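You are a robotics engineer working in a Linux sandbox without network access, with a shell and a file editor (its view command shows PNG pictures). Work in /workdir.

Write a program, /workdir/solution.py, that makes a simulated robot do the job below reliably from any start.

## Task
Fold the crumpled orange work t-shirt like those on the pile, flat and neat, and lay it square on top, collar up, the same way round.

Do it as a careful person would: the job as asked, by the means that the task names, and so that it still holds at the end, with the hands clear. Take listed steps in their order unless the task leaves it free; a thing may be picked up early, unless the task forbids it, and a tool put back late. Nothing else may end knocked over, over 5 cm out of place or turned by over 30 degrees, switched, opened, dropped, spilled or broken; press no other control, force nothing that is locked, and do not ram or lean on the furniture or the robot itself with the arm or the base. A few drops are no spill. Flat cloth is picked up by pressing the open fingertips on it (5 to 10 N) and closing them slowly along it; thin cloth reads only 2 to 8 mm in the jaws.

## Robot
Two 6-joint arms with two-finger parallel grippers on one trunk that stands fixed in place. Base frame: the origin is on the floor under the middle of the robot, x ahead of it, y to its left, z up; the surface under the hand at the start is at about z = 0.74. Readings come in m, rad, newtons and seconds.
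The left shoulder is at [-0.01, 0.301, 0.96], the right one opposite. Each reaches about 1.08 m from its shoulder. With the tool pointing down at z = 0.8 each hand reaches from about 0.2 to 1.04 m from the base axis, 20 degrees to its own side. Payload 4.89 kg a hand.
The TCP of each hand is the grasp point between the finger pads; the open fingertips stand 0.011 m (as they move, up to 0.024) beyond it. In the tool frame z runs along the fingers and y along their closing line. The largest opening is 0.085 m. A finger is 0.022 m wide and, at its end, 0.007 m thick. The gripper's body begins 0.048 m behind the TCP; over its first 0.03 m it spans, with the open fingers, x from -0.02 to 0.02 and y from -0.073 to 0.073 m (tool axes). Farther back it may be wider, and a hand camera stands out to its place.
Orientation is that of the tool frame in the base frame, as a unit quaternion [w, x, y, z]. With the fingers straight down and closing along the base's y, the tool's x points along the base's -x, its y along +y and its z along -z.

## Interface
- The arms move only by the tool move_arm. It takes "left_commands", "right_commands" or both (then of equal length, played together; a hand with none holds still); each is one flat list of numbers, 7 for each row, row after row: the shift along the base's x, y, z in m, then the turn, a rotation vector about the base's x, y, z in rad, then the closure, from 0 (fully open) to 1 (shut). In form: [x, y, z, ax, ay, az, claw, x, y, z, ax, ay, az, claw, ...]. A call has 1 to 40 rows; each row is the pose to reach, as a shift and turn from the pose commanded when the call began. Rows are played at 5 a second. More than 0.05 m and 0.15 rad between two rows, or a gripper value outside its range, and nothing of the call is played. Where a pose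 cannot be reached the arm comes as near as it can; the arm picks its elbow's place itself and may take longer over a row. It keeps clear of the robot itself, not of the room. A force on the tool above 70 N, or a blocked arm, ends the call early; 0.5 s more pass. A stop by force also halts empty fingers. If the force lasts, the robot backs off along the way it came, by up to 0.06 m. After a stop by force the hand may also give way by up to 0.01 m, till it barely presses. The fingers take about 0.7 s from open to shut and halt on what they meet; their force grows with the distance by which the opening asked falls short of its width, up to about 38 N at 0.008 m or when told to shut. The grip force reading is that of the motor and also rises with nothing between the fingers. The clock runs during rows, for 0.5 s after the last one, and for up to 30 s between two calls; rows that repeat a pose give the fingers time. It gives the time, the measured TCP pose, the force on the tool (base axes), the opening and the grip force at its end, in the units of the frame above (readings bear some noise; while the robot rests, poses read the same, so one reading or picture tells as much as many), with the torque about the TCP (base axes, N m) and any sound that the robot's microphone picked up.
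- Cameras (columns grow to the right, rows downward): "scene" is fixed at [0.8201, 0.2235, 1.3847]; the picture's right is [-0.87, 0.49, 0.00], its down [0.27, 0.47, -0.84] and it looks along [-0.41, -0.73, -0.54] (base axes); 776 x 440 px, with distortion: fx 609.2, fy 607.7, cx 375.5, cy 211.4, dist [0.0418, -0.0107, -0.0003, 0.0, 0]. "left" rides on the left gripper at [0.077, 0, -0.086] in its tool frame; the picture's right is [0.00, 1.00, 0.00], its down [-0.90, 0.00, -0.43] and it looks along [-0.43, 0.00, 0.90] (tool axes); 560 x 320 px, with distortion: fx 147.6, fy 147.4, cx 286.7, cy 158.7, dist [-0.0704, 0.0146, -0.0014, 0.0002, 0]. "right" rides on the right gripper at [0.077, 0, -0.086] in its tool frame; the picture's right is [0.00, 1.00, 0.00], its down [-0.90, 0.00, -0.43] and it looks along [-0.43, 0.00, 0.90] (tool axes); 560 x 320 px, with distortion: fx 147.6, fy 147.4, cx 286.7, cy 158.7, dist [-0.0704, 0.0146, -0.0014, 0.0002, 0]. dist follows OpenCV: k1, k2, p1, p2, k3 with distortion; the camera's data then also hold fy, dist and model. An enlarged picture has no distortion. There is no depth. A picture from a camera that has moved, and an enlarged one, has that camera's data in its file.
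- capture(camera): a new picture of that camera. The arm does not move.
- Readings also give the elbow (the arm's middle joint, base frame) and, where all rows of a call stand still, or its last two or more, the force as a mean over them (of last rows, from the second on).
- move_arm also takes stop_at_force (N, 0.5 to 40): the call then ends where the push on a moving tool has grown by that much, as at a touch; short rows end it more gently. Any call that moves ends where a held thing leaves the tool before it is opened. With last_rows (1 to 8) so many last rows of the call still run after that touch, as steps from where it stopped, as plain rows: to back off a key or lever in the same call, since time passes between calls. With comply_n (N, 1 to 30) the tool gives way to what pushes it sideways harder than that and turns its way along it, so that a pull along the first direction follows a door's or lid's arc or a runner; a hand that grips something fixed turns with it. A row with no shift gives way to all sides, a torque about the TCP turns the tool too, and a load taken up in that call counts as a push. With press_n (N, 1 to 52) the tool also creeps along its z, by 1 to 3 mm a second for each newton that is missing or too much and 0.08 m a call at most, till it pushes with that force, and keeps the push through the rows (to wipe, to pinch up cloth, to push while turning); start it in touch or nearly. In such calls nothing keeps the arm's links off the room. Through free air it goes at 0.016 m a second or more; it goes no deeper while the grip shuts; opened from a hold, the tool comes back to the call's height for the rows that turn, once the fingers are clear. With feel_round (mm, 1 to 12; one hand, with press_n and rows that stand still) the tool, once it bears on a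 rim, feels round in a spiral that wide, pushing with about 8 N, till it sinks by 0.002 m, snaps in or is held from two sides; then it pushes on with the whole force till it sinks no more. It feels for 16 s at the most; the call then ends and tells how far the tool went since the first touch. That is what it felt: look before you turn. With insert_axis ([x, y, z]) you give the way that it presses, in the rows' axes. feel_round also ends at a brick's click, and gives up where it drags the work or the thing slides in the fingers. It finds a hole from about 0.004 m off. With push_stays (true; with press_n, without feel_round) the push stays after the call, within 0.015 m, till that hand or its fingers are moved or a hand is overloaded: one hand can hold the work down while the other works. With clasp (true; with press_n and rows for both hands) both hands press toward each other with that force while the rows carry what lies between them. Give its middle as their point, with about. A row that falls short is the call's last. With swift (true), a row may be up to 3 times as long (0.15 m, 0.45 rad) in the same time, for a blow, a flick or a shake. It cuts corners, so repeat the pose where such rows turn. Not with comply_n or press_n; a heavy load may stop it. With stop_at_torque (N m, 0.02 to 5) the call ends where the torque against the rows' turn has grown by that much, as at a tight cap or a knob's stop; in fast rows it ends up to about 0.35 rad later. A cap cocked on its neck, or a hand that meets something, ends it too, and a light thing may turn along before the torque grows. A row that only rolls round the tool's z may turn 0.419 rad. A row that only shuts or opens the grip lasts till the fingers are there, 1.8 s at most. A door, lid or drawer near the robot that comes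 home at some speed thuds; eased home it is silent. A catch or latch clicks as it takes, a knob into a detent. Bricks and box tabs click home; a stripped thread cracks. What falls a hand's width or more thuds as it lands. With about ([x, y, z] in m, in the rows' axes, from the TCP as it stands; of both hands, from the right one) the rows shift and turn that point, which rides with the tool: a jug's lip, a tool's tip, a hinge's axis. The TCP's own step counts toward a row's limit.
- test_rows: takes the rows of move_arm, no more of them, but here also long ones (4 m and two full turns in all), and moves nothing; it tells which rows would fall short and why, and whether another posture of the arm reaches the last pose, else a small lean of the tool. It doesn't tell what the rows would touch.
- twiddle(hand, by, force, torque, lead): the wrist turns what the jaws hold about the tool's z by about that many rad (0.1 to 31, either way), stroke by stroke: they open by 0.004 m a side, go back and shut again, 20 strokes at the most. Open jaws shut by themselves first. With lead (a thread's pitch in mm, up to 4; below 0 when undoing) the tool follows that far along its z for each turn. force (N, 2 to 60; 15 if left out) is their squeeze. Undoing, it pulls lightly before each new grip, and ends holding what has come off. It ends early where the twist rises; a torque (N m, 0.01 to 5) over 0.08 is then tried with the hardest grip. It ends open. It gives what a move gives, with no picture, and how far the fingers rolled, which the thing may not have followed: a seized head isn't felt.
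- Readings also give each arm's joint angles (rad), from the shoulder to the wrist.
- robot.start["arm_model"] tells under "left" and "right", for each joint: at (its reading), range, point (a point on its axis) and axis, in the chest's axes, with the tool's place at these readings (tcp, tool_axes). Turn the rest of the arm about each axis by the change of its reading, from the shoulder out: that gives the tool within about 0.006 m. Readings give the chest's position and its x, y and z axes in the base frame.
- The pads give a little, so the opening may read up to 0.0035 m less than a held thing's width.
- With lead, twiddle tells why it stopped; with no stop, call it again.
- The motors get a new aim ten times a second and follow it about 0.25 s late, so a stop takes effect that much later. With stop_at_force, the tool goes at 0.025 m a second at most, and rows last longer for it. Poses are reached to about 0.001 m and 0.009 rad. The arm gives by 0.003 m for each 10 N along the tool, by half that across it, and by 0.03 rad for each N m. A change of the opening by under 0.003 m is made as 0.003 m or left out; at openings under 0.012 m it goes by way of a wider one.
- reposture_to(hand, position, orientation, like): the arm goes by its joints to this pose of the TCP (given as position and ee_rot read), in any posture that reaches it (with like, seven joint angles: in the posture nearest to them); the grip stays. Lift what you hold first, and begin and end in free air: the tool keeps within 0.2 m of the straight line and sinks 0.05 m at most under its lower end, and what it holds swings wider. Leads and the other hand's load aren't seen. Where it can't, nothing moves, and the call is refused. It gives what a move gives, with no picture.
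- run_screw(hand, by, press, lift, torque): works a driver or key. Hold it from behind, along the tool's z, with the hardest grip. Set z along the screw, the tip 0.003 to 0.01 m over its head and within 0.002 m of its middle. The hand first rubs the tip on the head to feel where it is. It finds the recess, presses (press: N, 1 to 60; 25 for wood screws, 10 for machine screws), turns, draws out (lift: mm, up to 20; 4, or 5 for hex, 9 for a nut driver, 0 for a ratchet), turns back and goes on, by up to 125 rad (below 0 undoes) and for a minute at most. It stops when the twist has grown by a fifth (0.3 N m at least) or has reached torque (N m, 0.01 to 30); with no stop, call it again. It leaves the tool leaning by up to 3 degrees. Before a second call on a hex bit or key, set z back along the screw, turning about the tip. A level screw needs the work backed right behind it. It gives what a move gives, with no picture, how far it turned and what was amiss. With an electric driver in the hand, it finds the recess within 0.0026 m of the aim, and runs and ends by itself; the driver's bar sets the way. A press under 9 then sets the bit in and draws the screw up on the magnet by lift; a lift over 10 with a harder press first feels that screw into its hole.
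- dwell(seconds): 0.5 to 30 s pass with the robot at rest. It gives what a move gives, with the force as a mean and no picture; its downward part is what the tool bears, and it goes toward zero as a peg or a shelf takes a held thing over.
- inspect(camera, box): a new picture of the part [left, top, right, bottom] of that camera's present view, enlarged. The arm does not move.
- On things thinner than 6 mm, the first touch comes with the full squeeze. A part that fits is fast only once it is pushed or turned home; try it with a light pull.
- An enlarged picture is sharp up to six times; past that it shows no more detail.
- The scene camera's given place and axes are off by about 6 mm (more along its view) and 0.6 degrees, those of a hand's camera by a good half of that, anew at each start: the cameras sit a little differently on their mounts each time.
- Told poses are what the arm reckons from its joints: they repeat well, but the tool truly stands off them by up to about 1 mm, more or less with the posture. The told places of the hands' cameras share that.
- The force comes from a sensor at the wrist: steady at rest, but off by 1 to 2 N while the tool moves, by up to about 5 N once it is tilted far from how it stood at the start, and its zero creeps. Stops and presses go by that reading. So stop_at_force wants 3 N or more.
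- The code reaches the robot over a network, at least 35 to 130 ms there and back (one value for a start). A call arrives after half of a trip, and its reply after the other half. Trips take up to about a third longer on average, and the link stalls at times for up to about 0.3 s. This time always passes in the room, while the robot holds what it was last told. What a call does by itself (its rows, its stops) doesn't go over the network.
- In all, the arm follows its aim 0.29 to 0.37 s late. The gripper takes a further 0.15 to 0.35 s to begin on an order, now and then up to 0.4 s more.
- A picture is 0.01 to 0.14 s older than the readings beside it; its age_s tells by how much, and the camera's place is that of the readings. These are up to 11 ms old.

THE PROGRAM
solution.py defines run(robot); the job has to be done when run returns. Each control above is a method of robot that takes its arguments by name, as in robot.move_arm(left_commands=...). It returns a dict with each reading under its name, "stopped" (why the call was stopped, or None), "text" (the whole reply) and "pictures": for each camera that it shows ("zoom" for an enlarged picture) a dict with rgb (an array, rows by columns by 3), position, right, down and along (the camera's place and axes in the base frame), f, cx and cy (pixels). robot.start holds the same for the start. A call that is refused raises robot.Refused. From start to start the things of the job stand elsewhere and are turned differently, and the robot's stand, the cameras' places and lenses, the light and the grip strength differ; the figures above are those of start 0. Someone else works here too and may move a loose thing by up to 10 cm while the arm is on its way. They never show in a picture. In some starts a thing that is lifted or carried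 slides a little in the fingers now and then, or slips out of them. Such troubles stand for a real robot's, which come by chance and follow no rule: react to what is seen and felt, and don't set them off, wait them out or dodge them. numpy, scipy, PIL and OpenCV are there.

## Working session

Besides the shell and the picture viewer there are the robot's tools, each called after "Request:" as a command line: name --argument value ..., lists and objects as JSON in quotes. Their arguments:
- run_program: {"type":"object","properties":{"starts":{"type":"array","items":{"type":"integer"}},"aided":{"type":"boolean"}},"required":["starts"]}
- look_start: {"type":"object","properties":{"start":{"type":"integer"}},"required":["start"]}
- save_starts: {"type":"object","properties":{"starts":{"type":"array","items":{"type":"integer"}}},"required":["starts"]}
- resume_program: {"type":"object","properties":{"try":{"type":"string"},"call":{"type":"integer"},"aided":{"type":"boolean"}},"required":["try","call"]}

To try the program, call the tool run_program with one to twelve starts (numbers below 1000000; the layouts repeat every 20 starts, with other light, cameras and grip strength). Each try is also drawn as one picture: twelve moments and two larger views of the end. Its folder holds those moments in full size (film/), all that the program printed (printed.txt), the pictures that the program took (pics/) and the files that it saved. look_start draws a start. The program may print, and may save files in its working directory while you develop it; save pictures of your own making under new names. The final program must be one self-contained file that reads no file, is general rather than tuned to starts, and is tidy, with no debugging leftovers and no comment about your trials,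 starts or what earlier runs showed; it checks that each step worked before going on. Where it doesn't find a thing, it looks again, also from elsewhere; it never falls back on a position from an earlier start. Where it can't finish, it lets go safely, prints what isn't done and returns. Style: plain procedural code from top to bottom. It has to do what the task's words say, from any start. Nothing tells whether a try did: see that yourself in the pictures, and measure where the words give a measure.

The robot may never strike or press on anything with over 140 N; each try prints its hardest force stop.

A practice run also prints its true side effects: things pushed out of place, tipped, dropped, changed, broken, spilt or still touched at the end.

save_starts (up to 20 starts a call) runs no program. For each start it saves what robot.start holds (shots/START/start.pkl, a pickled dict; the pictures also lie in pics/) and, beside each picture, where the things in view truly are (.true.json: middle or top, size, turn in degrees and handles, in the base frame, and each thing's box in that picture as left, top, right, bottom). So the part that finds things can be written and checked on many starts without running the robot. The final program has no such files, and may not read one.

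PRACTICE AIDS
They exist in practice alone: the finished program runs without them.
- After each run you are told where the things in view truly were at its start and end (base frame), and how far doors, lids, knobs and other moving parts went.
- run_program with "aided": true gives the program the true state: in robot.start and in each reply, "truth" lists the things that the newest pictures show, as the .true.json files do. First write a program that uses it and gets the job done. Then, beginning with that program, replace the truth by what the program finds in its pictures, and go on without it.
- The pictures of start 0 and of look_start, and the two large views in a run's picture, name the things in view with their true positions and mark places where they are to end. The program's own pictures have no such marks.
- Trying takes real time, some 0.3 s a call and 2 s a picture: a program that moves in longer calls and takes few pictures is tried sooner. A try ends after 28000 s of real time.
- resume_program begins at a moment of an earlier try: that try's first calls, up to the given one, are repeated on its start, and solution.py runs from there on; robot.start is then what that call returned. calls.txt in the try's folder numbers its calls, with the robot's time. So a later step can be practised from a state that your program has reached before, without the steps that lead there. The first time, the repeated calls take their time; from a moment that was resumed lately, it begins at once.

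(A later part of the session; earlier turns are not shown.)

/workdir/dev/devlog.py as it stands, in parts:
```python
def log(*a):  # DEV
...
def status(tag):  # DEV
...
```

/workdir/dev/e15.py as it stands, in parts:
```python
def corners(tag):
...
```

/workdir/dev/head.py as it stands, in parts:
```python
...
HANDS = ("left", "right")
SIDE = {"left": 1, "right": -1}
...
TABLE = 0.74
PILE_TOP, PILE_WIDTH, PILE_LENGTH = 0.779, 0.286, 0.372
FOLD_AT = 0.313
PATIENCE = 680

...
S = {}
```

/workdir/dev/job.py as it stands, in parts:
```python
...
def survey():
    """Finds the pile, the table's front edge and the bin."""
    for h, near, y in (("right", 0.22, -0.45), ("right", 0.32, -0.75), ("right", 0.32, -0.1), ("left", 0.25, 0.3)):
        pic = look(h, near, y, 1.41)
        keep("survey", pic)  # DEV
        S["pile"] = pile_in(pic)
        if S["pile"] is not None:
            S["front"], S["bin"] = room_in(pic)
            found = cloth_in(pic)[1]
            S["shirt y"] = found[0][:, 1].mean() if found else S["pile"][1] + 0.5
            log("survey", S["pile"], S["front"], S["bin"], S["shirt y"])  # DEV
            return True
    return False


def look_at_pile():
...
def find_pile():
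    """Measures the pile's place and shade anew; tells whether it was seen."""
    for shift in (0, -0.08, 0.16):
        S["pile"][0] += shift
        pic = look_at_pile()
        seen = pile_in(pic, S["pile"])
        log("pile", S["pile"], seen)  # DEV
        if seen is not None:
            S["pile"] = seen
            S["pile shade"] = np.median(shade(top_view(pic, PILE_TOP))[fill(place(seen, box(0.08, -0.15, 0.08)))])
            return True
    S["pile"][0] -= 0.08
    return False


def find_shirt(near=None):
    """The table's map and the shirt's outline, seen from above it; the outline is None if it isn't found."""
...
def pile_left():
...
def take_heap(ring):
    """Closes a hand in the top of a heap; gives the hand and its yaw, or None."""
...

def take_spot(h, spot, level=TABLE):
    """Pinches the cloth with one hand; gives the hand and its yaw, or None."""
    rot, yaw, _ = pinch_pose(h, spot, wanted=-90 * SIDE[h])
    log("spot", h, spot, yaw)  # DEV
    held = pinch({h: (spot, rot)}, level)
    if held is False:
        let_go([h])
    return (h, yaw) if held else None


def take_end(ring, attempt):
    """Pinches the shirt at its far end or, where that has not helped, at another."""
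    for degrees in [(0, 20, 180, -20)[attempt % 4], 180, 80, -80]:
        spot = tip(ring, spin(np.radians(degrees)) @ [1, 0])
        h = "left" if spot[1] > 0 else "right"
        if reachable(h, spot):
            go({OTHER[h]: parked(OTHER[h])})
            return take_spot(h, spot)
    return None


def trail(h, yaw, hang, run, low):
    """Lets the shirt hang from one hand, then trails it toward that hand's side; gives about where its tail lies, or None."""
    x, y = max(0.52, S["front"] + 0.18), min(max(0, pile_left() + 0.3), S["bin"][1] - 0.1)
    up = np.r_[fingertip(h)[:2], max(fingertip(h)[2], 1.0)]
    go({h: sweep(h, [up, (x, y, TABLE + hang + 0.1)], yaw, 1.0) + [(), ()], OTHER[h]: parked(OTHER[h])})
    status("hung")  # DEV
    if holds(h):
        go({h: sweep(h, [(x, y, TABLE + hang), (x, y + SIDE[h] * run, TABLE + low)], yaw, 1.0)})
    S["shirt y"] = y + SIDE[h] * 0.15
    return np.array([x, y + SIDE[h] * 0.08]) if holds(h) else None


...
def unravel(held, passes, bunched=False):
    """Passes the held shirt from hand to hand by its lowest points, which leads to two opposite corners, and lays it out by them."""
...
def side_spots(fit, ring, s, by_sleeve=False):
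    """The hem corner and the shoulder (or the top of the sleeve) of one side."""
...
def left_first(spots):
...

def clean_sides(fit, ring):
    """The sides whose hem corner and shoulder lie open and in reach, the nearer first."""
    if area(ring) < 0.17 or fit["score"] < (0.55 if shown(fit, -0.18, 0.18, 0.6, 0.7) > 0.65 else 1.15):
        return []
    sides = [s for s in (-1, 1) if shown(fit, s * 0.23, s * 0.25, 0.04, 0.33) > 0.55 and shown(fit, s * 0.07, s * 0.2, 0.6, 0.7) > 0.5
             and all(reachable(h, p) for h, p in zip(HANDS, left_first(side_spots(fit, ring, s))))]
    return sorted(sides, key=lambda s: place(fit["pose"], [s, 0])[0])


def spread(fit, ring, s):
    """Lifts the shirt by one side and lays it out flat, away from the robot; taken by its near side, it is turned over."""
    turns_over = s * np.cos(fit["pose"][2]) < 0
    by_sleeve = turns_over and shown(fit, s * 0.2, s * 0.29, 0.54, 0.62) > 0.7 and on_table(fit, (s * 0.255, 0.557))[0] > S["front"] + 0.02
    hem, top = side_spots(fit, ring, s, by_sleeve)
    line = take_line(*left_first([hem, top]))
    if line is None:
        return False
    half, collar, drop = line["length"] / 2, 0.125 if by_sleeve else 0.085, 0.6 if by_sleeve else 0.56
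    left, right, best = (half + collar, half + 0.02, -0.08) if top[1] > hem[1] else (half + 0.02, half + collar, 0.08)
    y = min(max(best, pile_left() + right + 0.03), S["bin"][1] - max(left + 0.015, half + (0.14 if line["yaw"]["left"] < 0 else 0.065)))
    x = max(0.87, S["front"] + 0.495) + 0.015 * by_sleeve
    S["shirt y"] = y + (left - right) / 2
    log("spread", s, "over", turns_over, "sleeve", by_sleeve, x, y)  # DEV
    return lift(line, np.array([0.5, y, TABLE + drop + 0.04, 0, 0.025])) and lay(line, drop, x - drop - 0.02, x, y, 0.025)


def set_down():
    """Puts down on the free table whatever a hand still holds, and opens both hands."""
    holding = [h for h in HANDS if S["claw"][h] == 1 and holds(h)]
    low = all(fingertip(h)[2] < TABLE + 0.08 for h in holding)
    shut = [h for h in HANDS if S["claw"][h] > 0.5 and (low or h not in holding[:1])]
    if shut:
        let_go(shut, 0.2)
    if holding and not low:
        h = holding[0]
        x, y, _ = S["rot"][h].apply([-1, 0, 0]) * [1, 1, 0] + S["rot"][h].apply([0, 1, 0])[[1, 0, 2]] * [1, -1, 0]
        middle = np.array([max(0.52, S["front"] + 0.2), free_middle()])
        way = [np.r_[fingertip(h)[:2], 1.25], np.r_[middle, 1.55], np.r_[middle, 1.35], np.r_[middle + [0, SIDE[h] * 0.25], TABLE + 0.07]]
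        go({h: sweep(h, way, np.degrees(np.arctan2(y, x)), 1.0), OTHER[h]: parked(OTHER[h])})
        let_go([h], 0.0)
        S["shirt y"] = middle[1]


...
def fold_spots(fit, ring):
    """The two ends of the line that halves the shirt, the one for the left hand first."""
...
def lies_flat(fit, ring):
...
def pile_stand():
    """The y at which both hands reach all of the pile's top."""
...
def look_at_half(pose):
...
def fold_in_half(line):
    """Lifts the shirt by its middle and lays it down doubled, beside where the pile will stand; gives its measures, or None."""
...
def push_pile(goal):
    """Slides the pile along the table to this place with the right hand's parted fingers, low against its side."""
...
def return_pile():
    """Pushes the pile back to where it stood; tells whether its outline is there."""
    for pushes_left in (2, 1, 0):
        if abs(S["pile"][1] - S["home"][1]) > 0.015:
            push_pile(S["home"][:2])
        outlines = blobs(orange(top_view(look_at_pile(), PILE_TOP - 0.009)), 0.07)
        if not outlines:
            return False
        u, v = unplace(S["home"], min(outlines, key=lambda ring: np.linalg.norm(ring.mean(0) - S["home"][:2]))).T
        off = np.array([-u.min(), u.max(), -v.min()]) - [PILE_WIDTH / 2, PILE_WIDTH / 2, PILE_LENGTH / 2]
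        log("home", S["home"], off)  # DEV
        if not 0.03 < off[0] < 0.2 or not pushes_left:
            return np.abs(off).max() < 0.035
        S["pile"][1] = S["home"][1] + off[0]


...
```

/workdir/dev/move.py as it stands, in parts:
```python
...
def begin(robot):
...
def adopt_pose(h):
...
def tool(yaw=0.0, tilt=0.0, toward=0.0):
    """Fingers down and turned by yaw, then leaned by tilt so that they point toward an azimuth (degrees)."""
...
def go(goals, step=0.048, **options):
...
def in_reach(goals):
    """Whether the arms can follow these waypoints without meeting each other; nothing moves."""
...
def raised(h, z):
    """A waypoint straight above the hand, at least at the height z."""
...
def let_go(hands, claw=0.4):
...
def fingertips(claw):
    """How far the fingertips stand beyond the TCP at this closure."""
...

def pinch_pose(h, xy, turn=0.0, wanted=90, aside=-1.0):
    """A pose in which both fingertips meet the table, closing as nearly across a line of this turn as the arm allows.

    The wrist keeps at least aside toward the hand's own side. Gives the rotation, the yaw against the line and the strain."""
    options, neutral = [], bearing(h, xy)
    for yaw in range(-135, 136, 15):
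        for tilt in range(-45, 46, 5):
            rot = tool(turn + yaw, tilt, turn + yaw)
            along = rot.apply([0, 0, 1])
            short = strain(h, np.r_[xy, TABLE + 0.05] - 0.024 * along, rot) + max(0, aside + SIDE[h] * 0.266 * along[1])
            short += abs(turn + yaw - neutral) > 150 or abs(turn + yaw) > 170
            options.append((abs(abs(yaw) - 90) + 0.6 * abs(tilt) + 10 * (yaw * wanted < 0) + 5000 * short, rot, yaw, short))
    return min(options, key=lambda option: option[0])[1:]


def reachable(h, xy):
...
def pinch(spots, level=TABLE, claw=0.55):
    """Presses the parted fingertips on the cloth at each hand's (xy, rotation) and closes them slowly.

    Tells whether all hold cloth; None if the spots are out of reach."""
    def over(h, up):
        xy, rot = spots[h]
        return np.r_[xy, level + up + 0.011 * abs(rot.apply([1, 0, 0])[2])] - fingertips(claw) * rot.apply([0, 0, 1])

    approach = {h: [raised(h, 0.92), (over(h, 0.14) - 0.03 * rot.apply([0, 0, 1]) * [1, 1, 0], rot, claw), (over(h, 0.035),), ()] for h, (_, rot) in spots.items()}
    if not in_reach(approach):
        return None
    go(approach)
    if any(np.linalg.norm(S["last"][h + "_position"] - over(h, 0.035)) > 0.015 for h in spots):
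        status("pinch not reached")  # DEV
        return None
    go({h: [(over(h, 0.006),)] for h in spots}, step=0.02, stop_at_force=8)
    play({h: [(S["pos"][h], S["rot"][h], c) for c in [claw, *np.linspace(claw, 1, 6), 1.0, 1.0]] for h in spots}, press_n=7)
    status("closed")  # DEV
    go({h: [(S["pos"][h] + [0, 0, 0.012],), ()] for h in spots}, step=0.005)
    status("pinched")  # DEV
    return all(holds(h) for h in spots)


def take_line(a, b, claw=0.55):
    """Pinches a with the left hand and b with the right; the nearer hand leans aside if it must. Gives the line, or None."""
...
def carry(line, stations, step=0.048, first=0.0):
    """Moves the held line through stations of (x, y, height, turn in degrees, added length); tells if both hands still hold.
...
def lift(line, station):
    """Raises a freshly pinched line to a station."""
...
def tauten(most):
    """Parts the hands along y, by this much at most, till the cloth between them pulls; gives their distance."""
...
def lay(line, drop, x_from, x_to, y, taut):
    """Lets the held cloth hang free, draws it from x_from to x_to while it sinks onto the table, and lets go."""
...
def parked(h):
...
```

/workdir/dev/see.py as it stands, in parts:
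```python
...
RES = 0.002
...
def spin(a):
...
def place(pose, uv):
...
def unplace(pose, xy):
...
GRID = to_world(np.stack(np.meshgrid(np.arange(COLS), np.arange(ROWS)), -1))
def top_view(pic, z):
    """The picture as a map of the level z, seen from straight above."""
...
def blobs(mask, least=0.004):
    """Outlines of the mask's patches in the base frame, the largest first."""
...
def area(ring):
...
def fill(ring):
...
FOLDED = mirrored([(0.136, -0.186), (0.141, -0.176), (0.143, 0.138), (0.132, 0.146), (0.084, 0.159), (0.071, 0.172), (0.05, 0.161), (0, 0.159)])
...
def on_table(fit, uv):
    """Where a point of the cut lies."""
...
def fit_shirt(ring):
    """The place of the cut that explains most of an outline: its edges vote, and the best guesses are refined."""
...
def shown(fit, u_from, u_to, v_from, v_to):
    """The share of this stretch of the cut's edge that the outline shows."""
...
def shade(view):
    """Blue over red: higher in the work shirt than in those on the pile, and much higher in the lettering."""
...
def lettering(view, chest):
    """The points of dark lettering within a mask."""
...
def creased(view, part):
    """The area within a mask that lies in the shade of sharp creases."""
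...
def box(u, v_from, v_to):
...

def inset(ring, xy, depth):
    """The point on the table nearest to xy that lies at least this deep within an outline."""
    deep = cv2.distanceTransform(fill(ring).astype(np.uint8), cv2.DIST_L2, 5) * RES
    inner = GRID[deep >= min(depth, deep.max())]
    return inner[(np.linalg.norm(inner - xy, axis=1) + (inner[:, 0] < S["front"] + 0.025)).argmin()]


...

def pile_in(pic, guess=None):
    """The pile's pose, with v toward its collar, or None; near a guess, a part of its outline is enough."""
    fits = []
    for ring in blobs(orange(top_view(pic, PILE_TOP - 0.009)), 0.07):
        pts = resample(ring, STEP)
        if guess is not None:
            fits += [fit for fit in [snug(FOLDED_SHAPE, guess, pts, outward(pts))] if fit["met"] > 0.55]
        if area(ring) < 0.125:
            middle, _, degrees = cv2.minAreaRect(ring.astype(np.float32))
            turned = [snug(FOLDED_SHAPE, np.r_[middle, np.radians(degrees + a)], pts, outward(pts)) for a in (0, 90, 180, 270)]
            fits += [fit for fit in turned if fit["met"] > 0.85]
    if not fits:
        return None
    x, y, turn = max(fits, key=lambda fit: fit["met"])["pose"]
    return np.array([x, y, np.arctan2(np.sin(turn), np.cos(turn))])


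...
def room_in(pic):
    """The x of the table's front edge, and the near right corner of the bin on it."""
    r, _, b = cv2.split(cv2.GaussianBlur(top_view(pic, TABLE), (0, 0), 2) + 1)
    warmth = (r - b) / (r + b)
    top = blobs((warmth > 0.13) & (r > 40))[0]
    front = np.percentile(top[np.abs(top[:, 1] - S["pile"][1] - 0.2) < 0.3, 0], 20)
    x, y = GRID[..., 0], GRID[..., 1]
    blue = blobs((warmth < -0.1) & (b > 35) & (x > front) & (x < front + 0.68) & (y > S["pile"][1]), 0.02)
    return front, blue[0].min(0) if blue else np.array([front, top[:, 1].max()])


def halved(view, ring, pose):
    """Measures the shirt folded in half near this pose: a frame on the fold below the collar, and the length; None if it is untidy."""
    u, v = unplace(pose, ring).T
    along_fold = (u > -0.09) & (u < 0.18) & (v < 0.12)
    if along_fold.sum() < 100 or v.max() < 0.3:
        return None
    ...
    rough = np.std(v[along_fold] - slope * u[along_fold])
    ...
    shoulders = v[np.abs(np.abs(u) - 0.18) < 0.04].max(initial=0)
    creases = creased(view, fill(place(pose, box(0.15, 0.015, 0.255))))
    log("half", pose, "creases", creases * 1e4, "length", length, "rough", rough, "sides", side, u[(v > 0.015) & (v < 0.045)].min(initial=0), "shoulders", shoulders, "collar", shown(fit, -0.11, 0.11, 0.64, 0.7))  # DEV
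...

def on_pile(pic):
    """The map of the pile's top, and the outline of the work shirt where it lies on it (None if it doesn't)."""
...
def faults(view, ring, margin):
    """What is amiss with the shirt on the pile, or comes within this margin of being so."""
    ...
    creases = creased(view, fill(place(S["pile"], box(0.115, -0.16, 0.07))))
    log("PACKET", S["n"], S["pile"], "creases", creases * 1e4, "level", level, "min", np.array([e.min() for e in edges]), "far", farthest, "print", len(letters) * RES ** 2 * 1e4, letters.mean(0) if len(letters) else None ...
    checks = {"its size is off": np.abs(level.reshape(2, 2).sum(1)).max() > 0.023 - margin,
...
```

View /workdir/pics/o1.png

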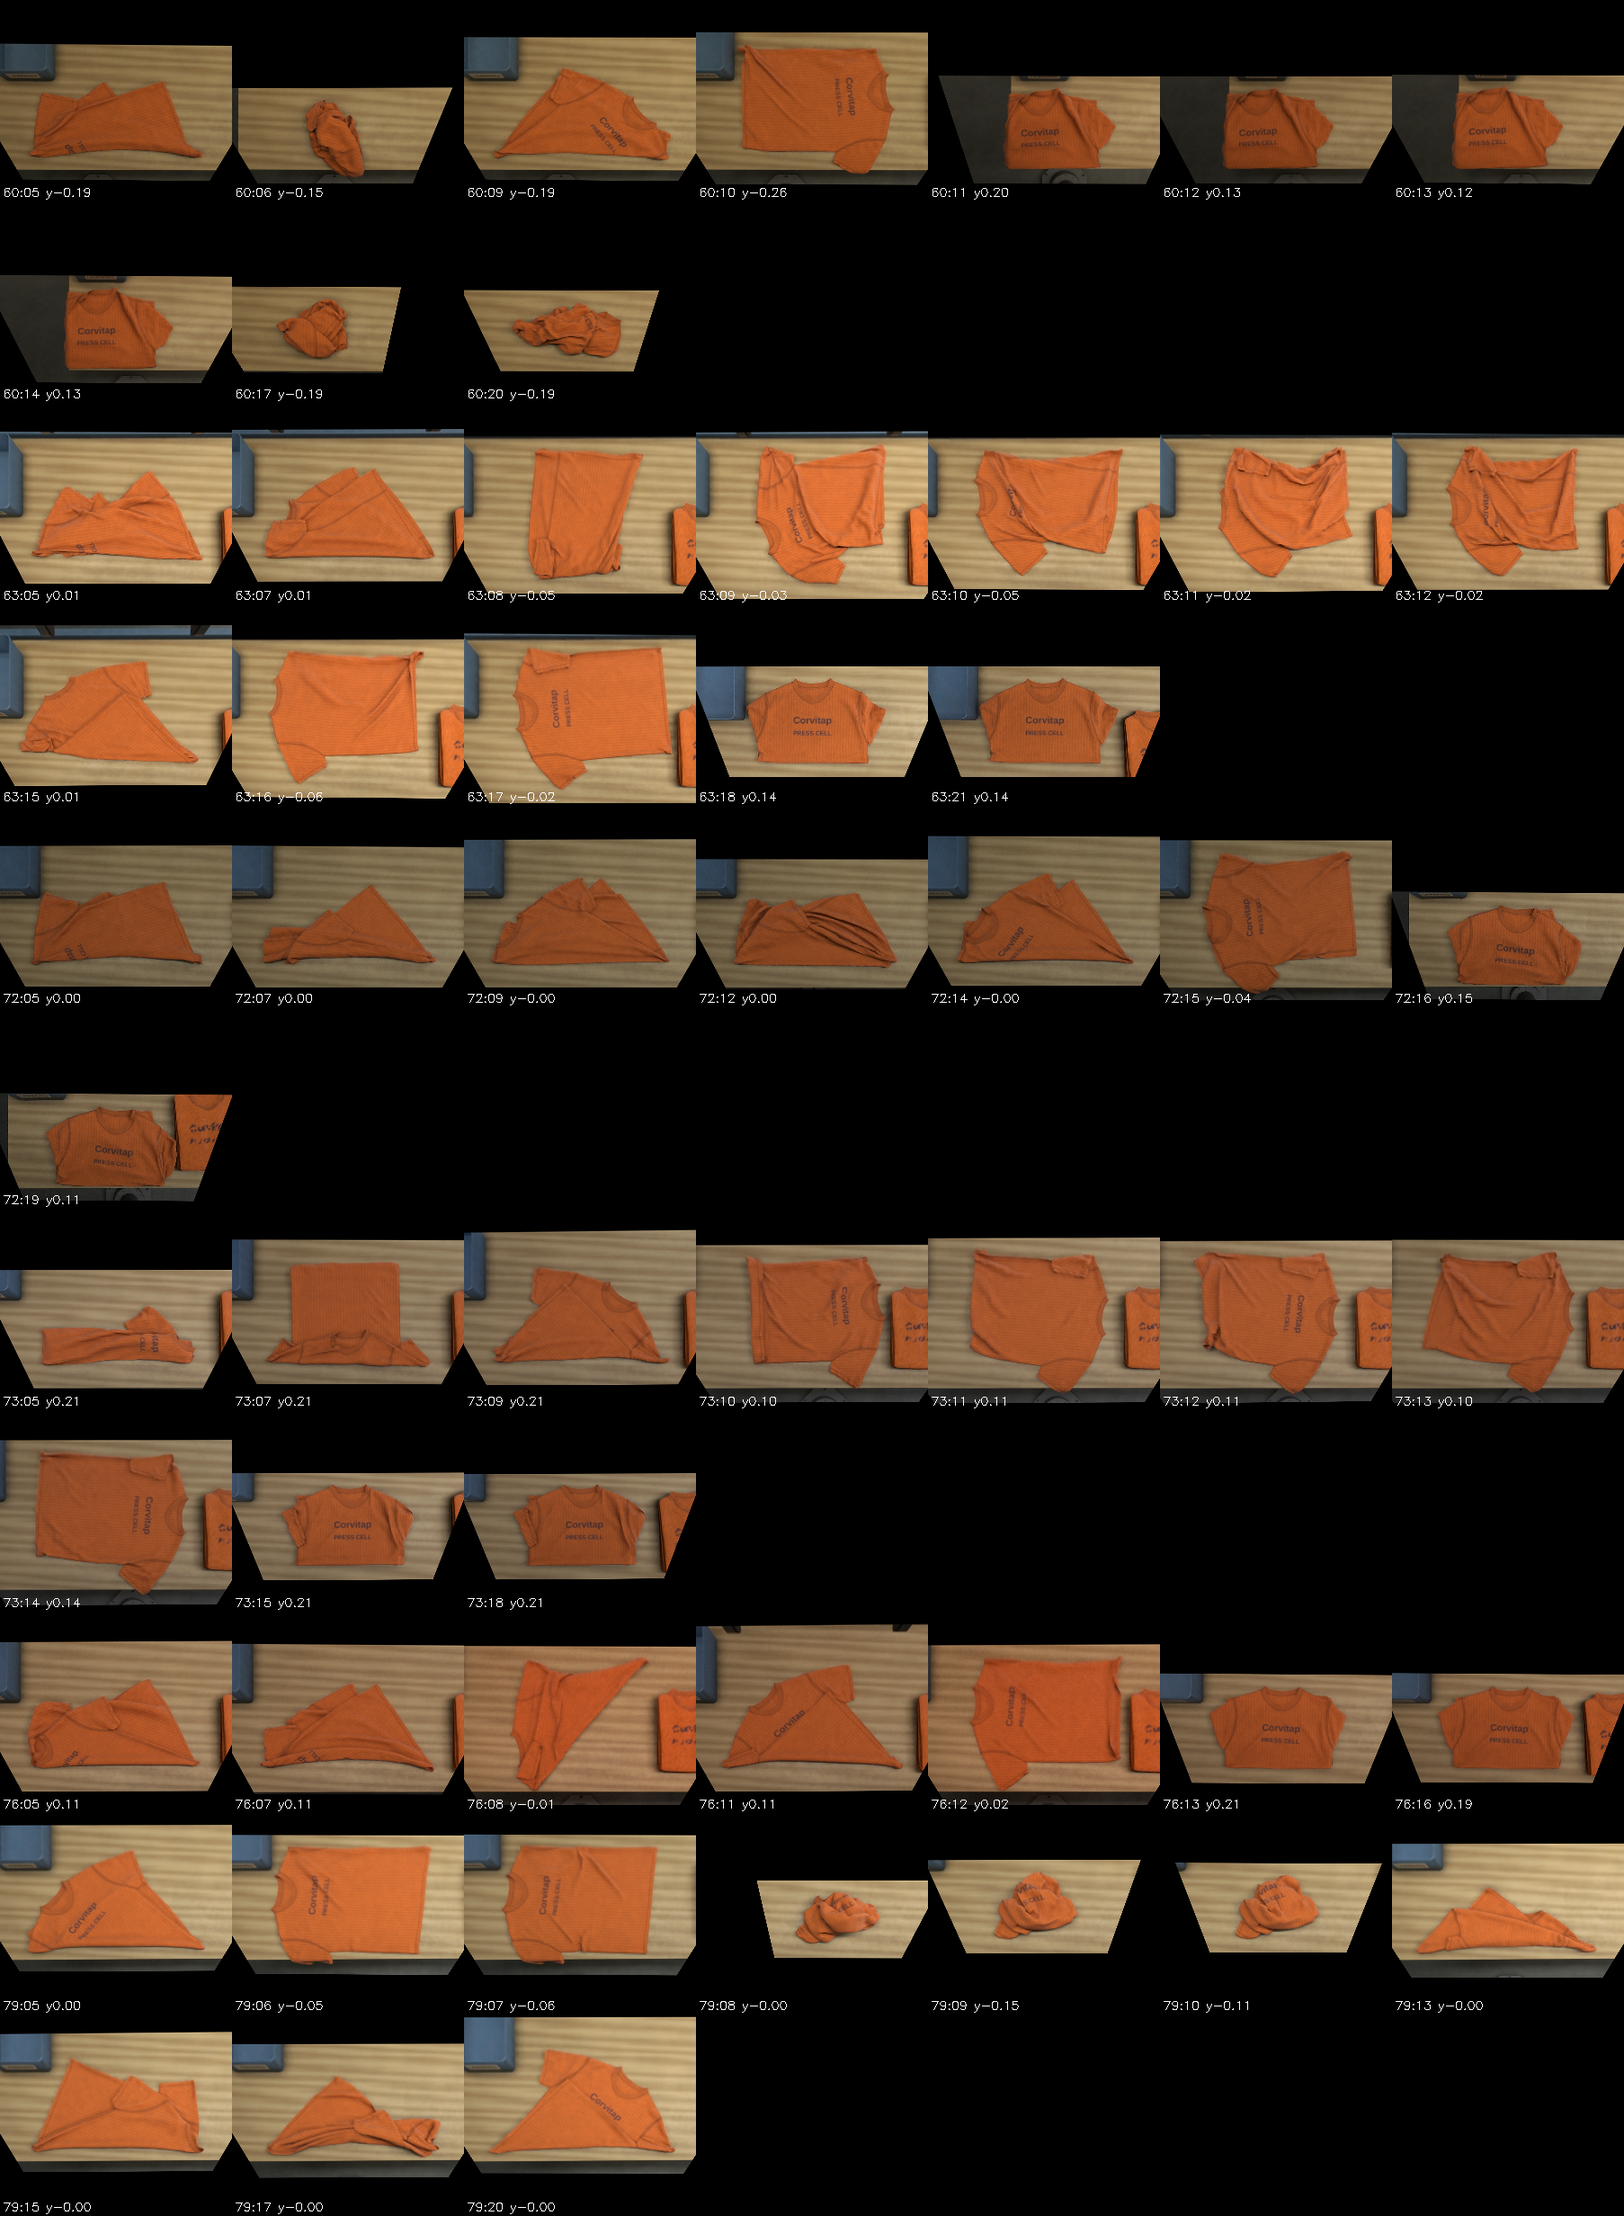

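```bash
cd /workdir/dev; for f in head see move job; do cp $f.py ${f}_v4.py; done; python3 - <<'E'
import re
def sub(f,a,b):
    s=open(f).read(); assert s.count(a)==1,(f,a[:60],s.count(a)); open(f,'w').write(s.replace(a,b))
def between(f,a,b,new):
    s=open(f).read(); i=s.index(a); j=s.index(b,i) if b else len(s); open(f,'w').write(s[:i]+new+s[j:])

# ---- seeing
between('see.py','def inset(','def pile_in(','''def off_table(xy):
    """Which of these points lie over the table's edges, or too near them for a pinch."""
    return (xy[:, 0] < S["front"] + 0.022) | (xy[:, 1] > S["end"] - 0.035)


def inset(ring, xy, depth):
    """The point on the table nearest to xy that lies at least this deep within an outline."""
    deep = cv2.distanceTransform(fill(ring).astype(np.uint8), cv2.DIST_L2, 5) * RES
    inner = GRID[deep >= min(depth, deep.max())]
    return inner[(np.linalg.norm(inner - xy, axis=1) + off_table(inner)).argmin()]


def tip(ring, toward, pointed=0.0):
    """A spot just within the outline's farthest point on the table in a direction; pointed favours its corners."""
    mask = fill(ring)
    cloth, blunt = GRID[mask], cv2.GaussianBlur(mask.astype(np.float32), (0, 0), 0.02 / RES)[mask]
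    off = off_table(cloth)
    end = (cloth @ toward - pointed * blunt - 9 * off).argmax()
    return cloth[(np.linalg.norm(cloth - cloth[end], axis=1) < 0.04) & (off == off[end])].mean(0)


''')
sub('see.py','''"""The x of the table's front edge, and the near right corner of the bin on it."""''','''"""The x of the table's front edge, the y of its left end as far as it shows, and the near right corner of the bin on it."""''')
sub('see.py','''    return front, blue[0].min(0) if blue else np.array([front, top[:, 1].max()])''','''    return front, top[:, 1].max(), blue[0].min(0) if blue else np.array([front, top[:, 1].max()])''')
sub('see.py','''def halved(view, ring, pose):''','''def collar_in(u, v):
    """The middle and the width of the collar, from its two tips on an outline."""
    left, right = [u[(v - (np.abs(u - at) > 0.045)).argmax()] for at in (-0.07, 0.07)]
    return (left + right) / 2, right - left


def halved(view, ring, pose):''')
between('see.py','''    creases = creased(view, fill(place(pose, box(0.15, 0.015, 0.255))))''','def on_pile(','''    chest = fill(place(pose, box(0.15, 0.015, 0.255)))
    letters = unplace(pose, lettering(view, chest & fill(ring)))
    log("half", pose, "creases", creased(view, chest) * 1e4, "length", length, "rough", rough, "sides", side, u[(v > 0.015) & (v < 0.045)].min(initial=0), "drop", length - shoulders, "collar", shown(fit, -0.11, 0.11, 0.64, 0.7), np.array(collar_in(u, v)), "print", letters.mean(0) if len(letters) else None)  # DEV
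    in_shape = 0.345 < length < 0.383 and side > 0.18 and 0.022 < length - shoulders and shown(fit, -0.11, 0.11, 0.64, 0.7) > 0.6
    smooth = rough < 0.006 and creased(view, chest) < 9e-4 and len(letters) > 0 and abs(letters[:, 0].mean()) < 0.028
    return {"pose": pose, "length": length} if in_shape and smooth else None


def pile_shade(pic):
    return np.median(shade(top_view(pic, PILE_TOP))[fill(place(S["pile"], box(0.08, -0.15, 0.08)))])


''')
between('see.py','''    log("PACKET"''',None,'''    middle, width = collar_in(u, v)
    log("PACKET", S["n"], S["pile"], "creases", creases * 1e4, "level", level, "min", np.array([e.min() for e in edges]), "far", farthest, "collar", middle - (level[1] - level[0]) / 2, width, "print", len(letters) * RES ** 2 * 1e4, letters.mean(0) if len(letters) else None)  # DEV
    checks = {"its size is off": np.abs(level.reshape(2, 2).sum(1)).max() > 0.024 - margin,
              "its edges are off the pile's": max(np.abs(level).max(), farthest.max() - 0.002) > 0.023 - margin,
              "it is not square": min(edge.min() for edge in edges) < -0.03,
              "something sticks out": (farthest - level).max() > 0.015 - margin / 2,
              "it is creased": creases > 10e-4,
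              "its collar is not in the middle": abs(middle - (level[1] - level[0]) / 2) > 0.025 - margin or width < 0.11,
              "its front does not show": len(letters) * RES ** 2 < 7e-4 or abs(letters[:, 0].mean()) > 0.04 - margin}
    return [fault for fault, found in checks.items() if found]
''')

# ---- moving
sub('move.py','''def pinch_pose(h, xy, turn=0.0''','''def in_bin(xy, rot):
    """How deep the gripper's body or its camera would reach into the bin's room, with the fingertips at xy."""
    body = xy + rot.apply([(0, 0.075, -0.07), (0, -0.075, -0.07), (0.11, 0.03, -0.1), (0.11, -0.03, -0.1), (-0.045, 0, -0.12)])[:, :2]
    return max(0, (body - S["bin"] + 0.015).min(1).max())


def pinch_pose(h, xy, turn=0.0''')
sub('move.py','''            short += abs(turn + yaw - neutral) > 150 or abs(turn + yaw) > 170
            options.append((abs(abs(yaw) - 90) + 0.6 * abs(tilt) + 10 * (yaw * wanted < 0) + 5000 * short, rot, yaw, short))''',
'''            short += in_bin(xy, rot) + (abs(turn + yaw - neutral) > 150 or abs(turn + yaw) > 170)
            awkward = abs(abs(yaw) - 90) + 0.6 * abs(tilt) + max(0, abs(tilt) - 25) + 10 * (yaw * wanted < 0)
            options.append((awkward + 5000 * short, rot, yaw, short))''')
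sub('move.py','''    if not in_reach(approach):
        return None''','''    if any(in_bin(*spot) > 0.01 for spot in spots.values()) or not in_reach(approach):
        return None''')

# ---- job
sub('job.py','''            S["front"], S["bin"] = room_in(pic)''','''            S["front"], S["end"], S["bin"] = room_in(pic)
            S["pile shade"] = pile_shade(pic)''')
sub('job.py','''log("survey", S["pile"], S["front"], S["bin"],''','''log("survey", S["pile"], S["front"], S["end"], S["pile shade"], S["bin"],''')
sub('job.py','''np.median(shade(top_view(pic, PILE_TOP))[fill(place(seen, box(0.08, -0.15, 0.08)))])''','pile_shade(pic)')
between('job.py','def take_spot(','def take_end(','''def take_spot(h, spot, turn=0, level=TABLE, claw=0.55):
    """Pinches the cloth with one hand, across a line of this turn; gives the hand and its yaw, or None."""
    rot, yaw, _ = pinch_pose(h, spot, turn, wanted=-90 * SIDE[h] - 2 * turn)
    log("spot", h, spot, turn + yaw)  # DEV
    held = pinch({h: (spot, rot)}, level, claw)
    if held is False:
        let_go([h])
    return (h, turn + yaw) if held else None


''')
sub('job.py','spot = tip(ring, spin(np.radians(degrees)) @ [1, 0])','spot = tip(ring, spin(np.radians(degrees)) @ [1, 0], 0.4)')
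sub('job.py','''"""Pinches the shirt at its far end or, where that has not helped, at another."""''','''"""Pinches the shirt at its far corner or, where that has not helped, at another."""''')
sub('job.py','min(max(0, pile_left() + 0.3), S["bin"][1] - 0.1)','min(max(0, pile_left() + 0.3), S["bin"][1] - 0.22)')
between('job.py','def clean_sides(','def set_down(','''def clean_sides(fit, ring):
    """The sides that lie open and in reach, along with the hem or their shoulder, the nearer first."""
    hem, collar = shown(fit, -0.22, 0.22, -0.01, 0.005) > 0.68, shown(fit, -0.18, 0.18, 0.6, 0.7) > 0.65
    if area(ring) < 0.17 or fit["score"] < (0.55 if collar or hem else 1.15):
        return []
    sides = [s for s in (-1, 1) if shown(fit, s * 0.23, s * 0.25, 0.04, 0.33) > 0.55 and (hem or shown(fit, s * 0.07, s * 0.2, 0.6, 0.7) > 0.5)
             and all(reachable(h, p) for h, p in zip(HANDS, left_first(side_spots(fit, ring, s))))]
    return sorted(sides, key=lambda s: place(fit["pose"], [s, 0])[0])


def spread(fit, ring, s):
    """Lifts the shirt by one side and lays it out flat, away from the robot; taken by its near side, it is turned over."""
    turns_over = s * np.cos(fit["pose"][2]) < 0
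    by_sleeve = turns_over and shown(fit, s * 0.2, s * 0.29, 0.54, 0.62) > 0.7 and on_table(fit, (s * 0.255, 0.557))[0] > S["front"] + 0.02
    hem, top = side_spots(fit, ring, s, by_sleeve)
    line = take_line(*left_first([hem, top]))
    if line is None:
        return False
    full, collar, drop = (0.54, 0.125, 0.6) if by_sleeve else (0.58, 0.085, 0.56)
    half = max(line["length"], full - 0.02) / 2
    left, right, best = (half + collar, half + 0.02, -0.08) if top[1] > hem[1] else (half + 0.02, half + collar, 0.08)
    y = min(max(best, pile_left() + right + 0.03), S["bin"][1] - max(left + 0.015, half + (0.14 if line["yaw"]["left"] < 0 else 0.065)))
    x = max(0.87, S["front"] + 0.495) + 0.015 * by_sleeve
    S["shirt y"] = y + (left - right) / 2
    log("spread", s, "over", turns_over, "sleeve", by_sleeve, x, y, "length", line["length"])  # DEV
    if not lift(line, np.array([0.5, y, TABLE + drop + 0.04, 0, 0.025])):
        return False
    taut = 0.025 if line["length"] > full - 0.035 else tauten(full - line["length"]) - 0.008 - line["length"]
    return lay(line, drop, x - drop - 0.02, x, y, taut)


''')
between('job.py','''        off = np.array([-u.min(), u.max(), -v.min()])''',None,'''        left, right, near = np.array([-u.min(), u.max(), -v.min()]) - [PILE_WIDTH / 2, PILE_WIDTH / 2, PILE_LENGTH / 2]
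        log("home", S["home"], left, right, near)  # DEV
        if not 0.03 < left < 0.2 or not pushes_left:
            return max(abs(left - right) / 2, abs(near)) < 0.035
        S["pile"][1] = S["home"][1] + left


def fold_onto_pile(half):
    """Lifts the doubled shirt by its right crease and lays it on the pile so that both sides are turned under."""
    # The first pinch raises a ridge; it takes another to catch all layers, with the hem that lies underneath.
    for again in range(3):
        near, far = 0.016, 0.62 - half["length"] - 0.01 * again
        line = take_line(place(half["pose"], [0.138, far]), place(half["pose"], [0.138, near]), claw=0.48)
        if line is None:
            return False
        if again == 2 or again == 1 and S["last"]["left_gripper_width"] > 0.0045:
            break
        let_go(HANDS)

    def at(u, z, more=0.012):
        return np.array([*place(S["pile"], [u, (near + far - half["length"]) / 2]), PILE_TOP + z, np.degrees(S["pile"][2]), more])

    up = np.r_[line["middle"] + [0, 0.03], at(0, 0.5)[2:]]
    if not lift(line, up) or not carry(line, between(up, at(0.14, 0.53), 3) + [at(0.14, 0.51)] * 2):
        return False
    status("hanging")  # DEV
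    under = between(at(0.14, 0.51), at(-0.06, 0.27), 3) + [at(-0.24, 0.26), at(-0.16, 0.275)]
    over = between(at(-0.16, 0.275), at(0.096, 0.045), 4) + [at(0.116, 0.025, 0)] * 2
    if not carry(line, under + over, step=0.03):
        return False
    status("down")  # DEV
    let_go(HANDS)
    go({h: [raised(h, 1.0)] for h in HANDS})
    return True


def pat_down():
    """Flattens both creases of the shirt on the pile with the right hand's parted fingertips."""
    rot, way = tool(np.degrees(S["pile"][2]) + 180), [raised("right", 1.0), ()]
    for spot in ((0.112, 0.06), (0.112, -0.08), (0.112, -0.125), (-0.112, 0.06), (-0.112, -0.08), (-0.112, -0.125)):
        way += [(np.r_[place(S["pile"], spot), PILE_TOP + up + fingertips(0)], rot, 0.0) for up in (0.08, 0.04, 0.013, 0.013, 0.08)]
    go({"left": parked("left")})
    go({"right": way})


def stack(half, margin):
    """Draws the pile within reach of both hands, folds the doubled shirt onto it and pushes it back; gives what is amiss."""
    if not find_pile():
        return ["the pile was not found"]
    S.setdefault("home", S["pile"].copy())
    if pile_stand() > S["pile"][1] + 0.01:
        push_pile(np.array([S["home"][0], pile_stand()]))
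        find_pile()
    for _ in range(2):
        half = half and look_at_half(half["pose"])
        laid = half and fold_onto_pile(half)
        set_down()
        if laid:
            pat_down()
            break
    amiss = faults(*on_pile(look_at_pile()), margin)
    if S["truth"]: log("  truth", unplace(S["pile"], np.array(S["truth"]["own_corners"] + [S["truth"]["neck"]])[:, :2]), S["truth"]["top_z"])  # DEV
    if not return_pile():
        amiss.append("the pile is not in its place")
    log("AMISS", amiss)  # DEV
    return amiss


def take_off_pile():
    """Gathers an edge of the shirt on the pile and lays the shirt out on the table; tells whether it lay there and came away."""
    for spot, turn in (((-0.15, 0.08), 90), ((0.15, 0.08), 90), ((0, -0.2), 0), ((-0.15, -0.12), 90), ((0, 0.1), 0)):
        ring = on_pile(look_at_pile())[1]
        if ring is None:
            return False
        part = blobs(fill(ring) & fill(place(S["pile"], FOLDED)), 0)[0]
        held = take_spot("right", inset(part, place(S["pile"], spot), 0.022), turn, PILE_TOP + 0.008, 0.1)
        if held:
            unravel(held, 2)
            return True
    return False


def fold_shirt():
    """Works on the shirt, one step after each look, till it lies neatly on the pile; gives what is amiss in the end."""
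    unravels = spreads = misses = 0
    while S["last"]["clock"] < PATIENCE:
        set_down()
        view, ring = find_shirt()
        if ring is None:
            if not take_off_pile():
                return ["the shirt is not folded, and it was not found or could not be picked up"]
            continue
        fit = fit_shirt(ring)
        front_up = len(lettering(view, fill(ring) & fill(on_table(fit, box(0.12, 0.4, 0.56))))) * RES ** 2 > 4e-4
        sides = clean_sides(fit, ring) if spreads < 5 else []
        status("LOOK")  # DEV
        log("  fit", S["n"], fit["pose"], "score", fit["score"], "area", area(ring), "print", int(front_up), "sides", sides)  # DEV
        if lies_flat(fit, ring) and front_up and misses < 2:
            line = take_line(*fold_spots(fit, ring))
            unravels, spreads, misses = 0, 0, 0 if line else misses + 1
            half = line and fold_in_half(line)
            if half:
                amiss = stack(half, 0.004 if S["last"]["clock"] < PATIENCE / 3 else 0.0)
                if not amiss or S["last"]["clock"] > PATIENCE - 500:
                    return amiss
                unravels = int(take_off_pile())
        elif sides:
            spread(fit, ring, sides[0])
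            spreads, misses = spreads + 1, 0
        else:
            if np.ptp(ring, axis=0).max() < 0.36 and misses % 2 == 0:
                done = unravel(take_heap(ring), 2, bunched=True)
            else:
                done = unravel(take_end(ring, max(0, unravels - 1) + misses), 1 if unravels % 3 and not spreads else 2)
            unravels, spreads, misses = (unravels + 1, 0, 0) if done else (0, 0, misses + 1)
    return ["the shirt is not folded"]


def run(robot):
    begin(robot)
    try:
        amiss = fold_shirt() if survey() else ["the pile was not found"]
        if not amiss and S["last"]["clock"] < 345: log("TRIAL", take_off_pile()); set_down(); find_shirt(); find_pile()  # DEV
    except robot.Refused as refusal:
        amiss = [f"a move was refused ({refusal})"]
        for h in HANDS:
            adopt_pose(h)
    set_down()
    go({h: parked(h) for h in HANDS})
    status("END")  # DEV
    print("Not done: " + "; ".join(amiss) + "." if amiss else "The shirt lies folded on the pile.")
''')
sub('head.py','PATIENCE = 680','PATIENCE = 1800')
E
./mk.sh job.py; cat t_room.py; cat t_wr.py; cat vis.py | head -12; cat fake.py; cat /tmp/fake2.py
```

```text
import pickle,glob
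exec(open('head.py').read()); exec(open('see.py').read())
P={0:(.6,-.92),1:(.57,-.274),3:(.47,-.574),4:(.47,-.274),6:(.47,-.474),7:(.52,-.424),8:(.67,-.374),10:(.72,-.474),12:(.57,-.674),13:(.57,-.374),14:(.62,-.424),19:(.72,-.724)}
L=lambda f: pickle.load(open(f,'rb'))
for s,(px,py) in P.items():
    d=f'/workdir/runs/016_start{s}/'
    pic=L(d+'p02_right.pkl'); S['pile']=pile_in(pic); z=pile_in(L(d+'p04_pile.pkl'))
    f,b=room_in(pic); ring=cloth_in(pic)[1]
    e=lambda p: np.round([p[0]-px,p[1]-py,np.degrees(p[2])],3)
    print(s,e(S['pile']),e(z),'front',round(f-px+0.27,3),'bin',np.round(b-[px+0.15,py+1.024],3),'heap',round(area(ring),3),np.ptp(ring,axis=0))
for f in sorted(glob.glob('/workdir/runs/01[1-5]*/p*_h.pkl')):
    S['pile']=np.array([0.57,-0.474,-np.pi/2]); v,ring=cloth_in(L(f)); y=ring[ring[:,0]<ring[:,0].min()+0.03,1].mean()
    print(f[14:], {k:np.round(v,3).tolist() for k,v in halved(ring,np.array([ring[:,0].min(),y,-np.pi/2])).items()})
import glob,re,os,pickle,sys
from vis import *
G={}; exec(open('/workdir/solution.py').read(),G); S=G['S']; G['log']=lambda *a:0
globals().update({k:G[k] for k in ('top_view','place','box','fill','to_cell','RES','unplace','GRID')})
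def creases(view,mask):
    r,_,b=cv2.split(view+1)
    ink=cv2.dilate((cv2.GaussianBlur(b/r,(0,0),1)>1.35*np.median((b/r)[mask])).astype(np.uint8),np.ones((7,7),np.uint8))>0
    m=(mask&~ink).astype(np.float32)
    sm=lambda s: cv2.GaussianBlur(r*m,(0,0),s)/(cv2.GaussianBlur(m,(0,0),s)+1e-6)
    d=np.where(m>0,sm(1.5)/(sm(8)+1e-6),1)
    return d
out=[]
for d in sorted(sum([glob.glob(f'/workdir/runs/{a}*') for a in sys.argv[1].split(',')],[])):
    L=open(d+'/log.txt').read(); fs=sorted(glob.glob(d+'/p[0-9]*_*.pkl'))
    for m in re.finditer(r'PACKET (\d+) (\[.*?\])',L):
        n=int(m[1]); pile=np.array(eval(m[2])); hp=np.array(eval(re.findall(r'half (\[.*?\])',L[:m.start()])[-1]))
        half=[f for f in fs if 'shirt' in f and int(os.path.basename(f)[1:3])<n][-1]
        ims=[]; txt=[]
        for f,z,pose,reg in ((half,0.745,np.r_[place(hp,[0,0.183]),hp[2]],box(0.15,-0.17,0.07)),(glob.glob(d+f'/p{n:02d}_*.pkl')[0],0.785,pile,box(0.115,-0.16,0.07))):
            view=top_view(load(f),z); mask=fill(place(pose,reg)); D=creases(view,mask)
            txt.append(f"{np.std(D[mask])*100:.1f} {(D<0.94).sum()*RES**2*1e4:.0f} {(D<0.90).sum()*RES**2*1e4:.0f}")
            c=to_cell(pose[:2]).astype(int); cr=lambda a:a[c[1]-100:c[1]+100,c[0]-80:c[0]+80]
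            ims+=[cr(np.clip(view,0,255).astype(np.uint8)),cr(np.dstack([np.clip(128+(D-1)*900,0,255).astype(np.uint8)]*3))]
        im=np.hstack(ims).copy(); cv2.putText(im,f"{d[-2:]} {txt[0]}",(2,12),0,0.45,(255,255,255)); cv2.putText(im,txt[1],(330,12),0,0.45,(255,255,255)); out.append(im); print(d[-11:],txt)
out+=[np.zeros_like(out[0])]*(-len(out)%3)
save('/workdir/pics/o1.png',np.vstack([np.hstack(out[i:i+3]) for i in range(0,len(out),3)]))
import numpy as np, cv2, pickle
def project(p, P):
    d = np.asarray(P, float) - p["position"]
    z = d @ p["along"]; zz = np.where(z > 1e-3, z, 1e-3)
    x = d @ p["right"] / zz; y = d @ p["down"] / zz
    ok = z > 1e-3
    if "dist" in p:
        k1, k2, p1, p2, k3 = p["dist"]
        r2 = x * x + y * y
        ok = ok & (r2 < 6)
        g = 1 + k1 * r2 + k2 * r2 ** 2 + k3 * r2 ** 3
        x, y = x * g + 2 * p1 * x * y + p2 * (r2 + 2 * x * x), y * g + p1 * (r2 + 2 * y * y) + 2 * p2 * x * y
# smoke test: a fake robot that replays stored pictures
import pickle, numpy as np, glob, os, sys, time
from scipy.spatial.transform import Rotation as R
os.chdir('/tmp')
src=open('/workdir/solution.py').read(); G={}; exec(src,G)
L=lambda f: pickle.load(open('/workdir/runs/'+f,'rb'))
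class Rb:
    Refused=RuntimeError
    def __init__(s):
        s.start=pickle.load(open('/workdir/shots/11/start.pkl','rb')); s.st={k:v for k,v in s.start.items() if k!='pictures'}; s.st['stopped']=None
        heap=L('016_start13/p02_right.pkl'); diag=L('005_start11/l5.pkl'); flat=L('015_start11/p01_b.pkl'); half=L('015_start11/p02_h.pkl'); pile=L('016_start13/p04_pile.pkl')
        s.q={'survey':[heap],'find_shirt':[heap,heap,diag,diag,flat,flat]+[half]*40,'take_tail':[L('005_start11/r1.pkl'),L('005_start11/l3.pkl')]*9,'look_at_pile':[pile]*99}
    def nxt(s):
        f=sys._getframe()
        while f.f_code.co_name not in s.q: f=f.f_back
        return s.q[f.f_code.co_name].pop(0) if f else None
    def dwell(s,**k): return dict(s.st)
    def test_rows(s,**k):
        for v in k.values(): assert len(v)<=280 and len(v)%7==0
        assert len({len(v) for v in k.values()})==1
        return {'text':'every row is in reach'}
    def move_arm(s,**k):
        assert len({len(v) for n,v in k.items() if 'commands' in n})==1
        for h in ('left','right'):
            if h+'_commands' in k:
                r=np.array(k[h+'_commands']).reshape(-1,7); assert len(r)<=40
                d=np.diff(np.vstack([np.zeros(7),r]),axis=0); assert np.linalg.norm(d[:,:3],axis=1).max()<0.0501
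                rr=R.from_rotvec(np.vstack([np.zeros(3),r[:,3:6]])); assert (rr[1:]*rr[:-1].inv()).magnitude().max()<0.15
                w,x,y,z=s.st[h+'_ee_rot']; q=(R.from_rotvec(r[-1,3:6])*R.from_quat([x,y,z,w])).as_quat()
                s.st[h+'_ee_rot']=q[[3,0,1,2]].tolist(); s.st[h+'_position']=(s.st[h+'_position']+r[-1,:3]).tolist(); s.st[h+'_gripper_width']=max(0.004,0.085*(1-r[-1,6]))
        s.st['clock']+=0.2*len(r)+0.6
        return dict(s.st)
    def capture(s,camera):
        try: return {'pictures':{camera:s.nxt()}}
        except AttributeError: return {'pictures':{camera:None}}
    def inspect(s,camera,box): return {'pictures':{'zoom':s.nxt()}}
t=time.process_time(); G['run'](Rb()); print(time.process_time()-t)
# smoke test: a fake robot that replays stored pictures
import pickle, numpy as np, glob, os, sys, time
from scipy.spatial.transform import Rotation as R
os.chdir('/tmp')
src=open('/workdir/solution.py').read(); G={}; exec(src,G)
L=lambda f: pickle.load(open('/workdir/runs/'+f,'rb'))
class Rb:
    Refused=RuntimeError
    def __init__(s):
        s.start=pickle.load(open('/workdir/shots/11/start.pkl','rb')); s.st={k:v for k,v in s.start.items() if k!='pictures'}; s.st['stopped']=None
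        heap=L('016_start13/p02_right.pkl'); diag=L('005_start11/l5.pkl'); flat=L('015_start11/p01_b.pkl'); half=L('015_start11/p02_h.pkl'); pile=L('016_start13/p04_pile.pkl')
        s.q={'survey':[heap],'find_shirt':[heap,heap,diag,diag,flat,flat]+[half]*4+[flat,flat]+[half]*40,'take_tail':[L('005_start11/r1.pkl'),L('005_start11/l3.pkl')]*9,'look_at_pile':[pile]*99}
    def nxt(s):
        f=sys._getframe()
        while f.f_code.co_name not in s.q: f=f.f_back
        return s.q[f.f_code.co_name].pop(0) if f else None
    def dwell(s,**k): return dict(s.st)
    def test_rows(s,**k):
        for v in k.values(): assert len(v)<=280 and len(v)%7==0
        assert len({len(v) for v in k.values()})==1
        return {'text':'every row is in reach'}
    def move_arm(s,**k):
        assert len({len(v) for n,v in k.items() if 'commands' in n})==1
        for h in ('left','right'):
            if h+'_commands' in k:
                r=np.array(k[h+'_commands']).reshape(-1,7); assert len(r)<=40
                d=np.diff(np.vstack([np.zeros(7),r]),axis=0); assert np.linalg.norm(d[:,:3],axis=1).max()<0.0501
                rr=R.from_rotvec(np.vstack([np.zeros(3),r[:,3:6]])); assert (rr[1:]*rr[:-1].inv()).magnitude().max()<0.15
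                w,x,y,z=s.st[h+'_ee_rot']; q=(R.from_rotvec(r[-1,3:6])*R.from_quat([x,y,z,w])).as_quat()
                s.st[h+'_ee_rot']=q[[3,0,1,2]].tolist(); s.st[h+'_position']=(s.st[h+'_position']+r[-1,:3]).tolist(); s.st[h+'_gripper_width']=max(0.004,0.085*(1-r[-1,6]))
        s.st['clock']+=0.2*len(r)+0.6
        return dict(s.st)
    def capture(s,camera):
        try: return {'pictures':{camera:s.nxt()}}
        except AttributeError: return {'pictures':{camera:None}}
    def inspect(s,camera,box): return {'pictures':{'zoom':s.nxt()}}
G['lies_flat']=lambda f,r: G['area'](r)>0.28
ho=G['halved']
G['halved']=lambda v,r,p: ho(v,r,p) or {'pose':p,'length':0.365}
G['PATIENCE']=500
G['run'](Rb()); G['S']['robot'].robot.q['stereo']=[L('016_start13/p04_pile.pkl')]*20; G['pat']()
```

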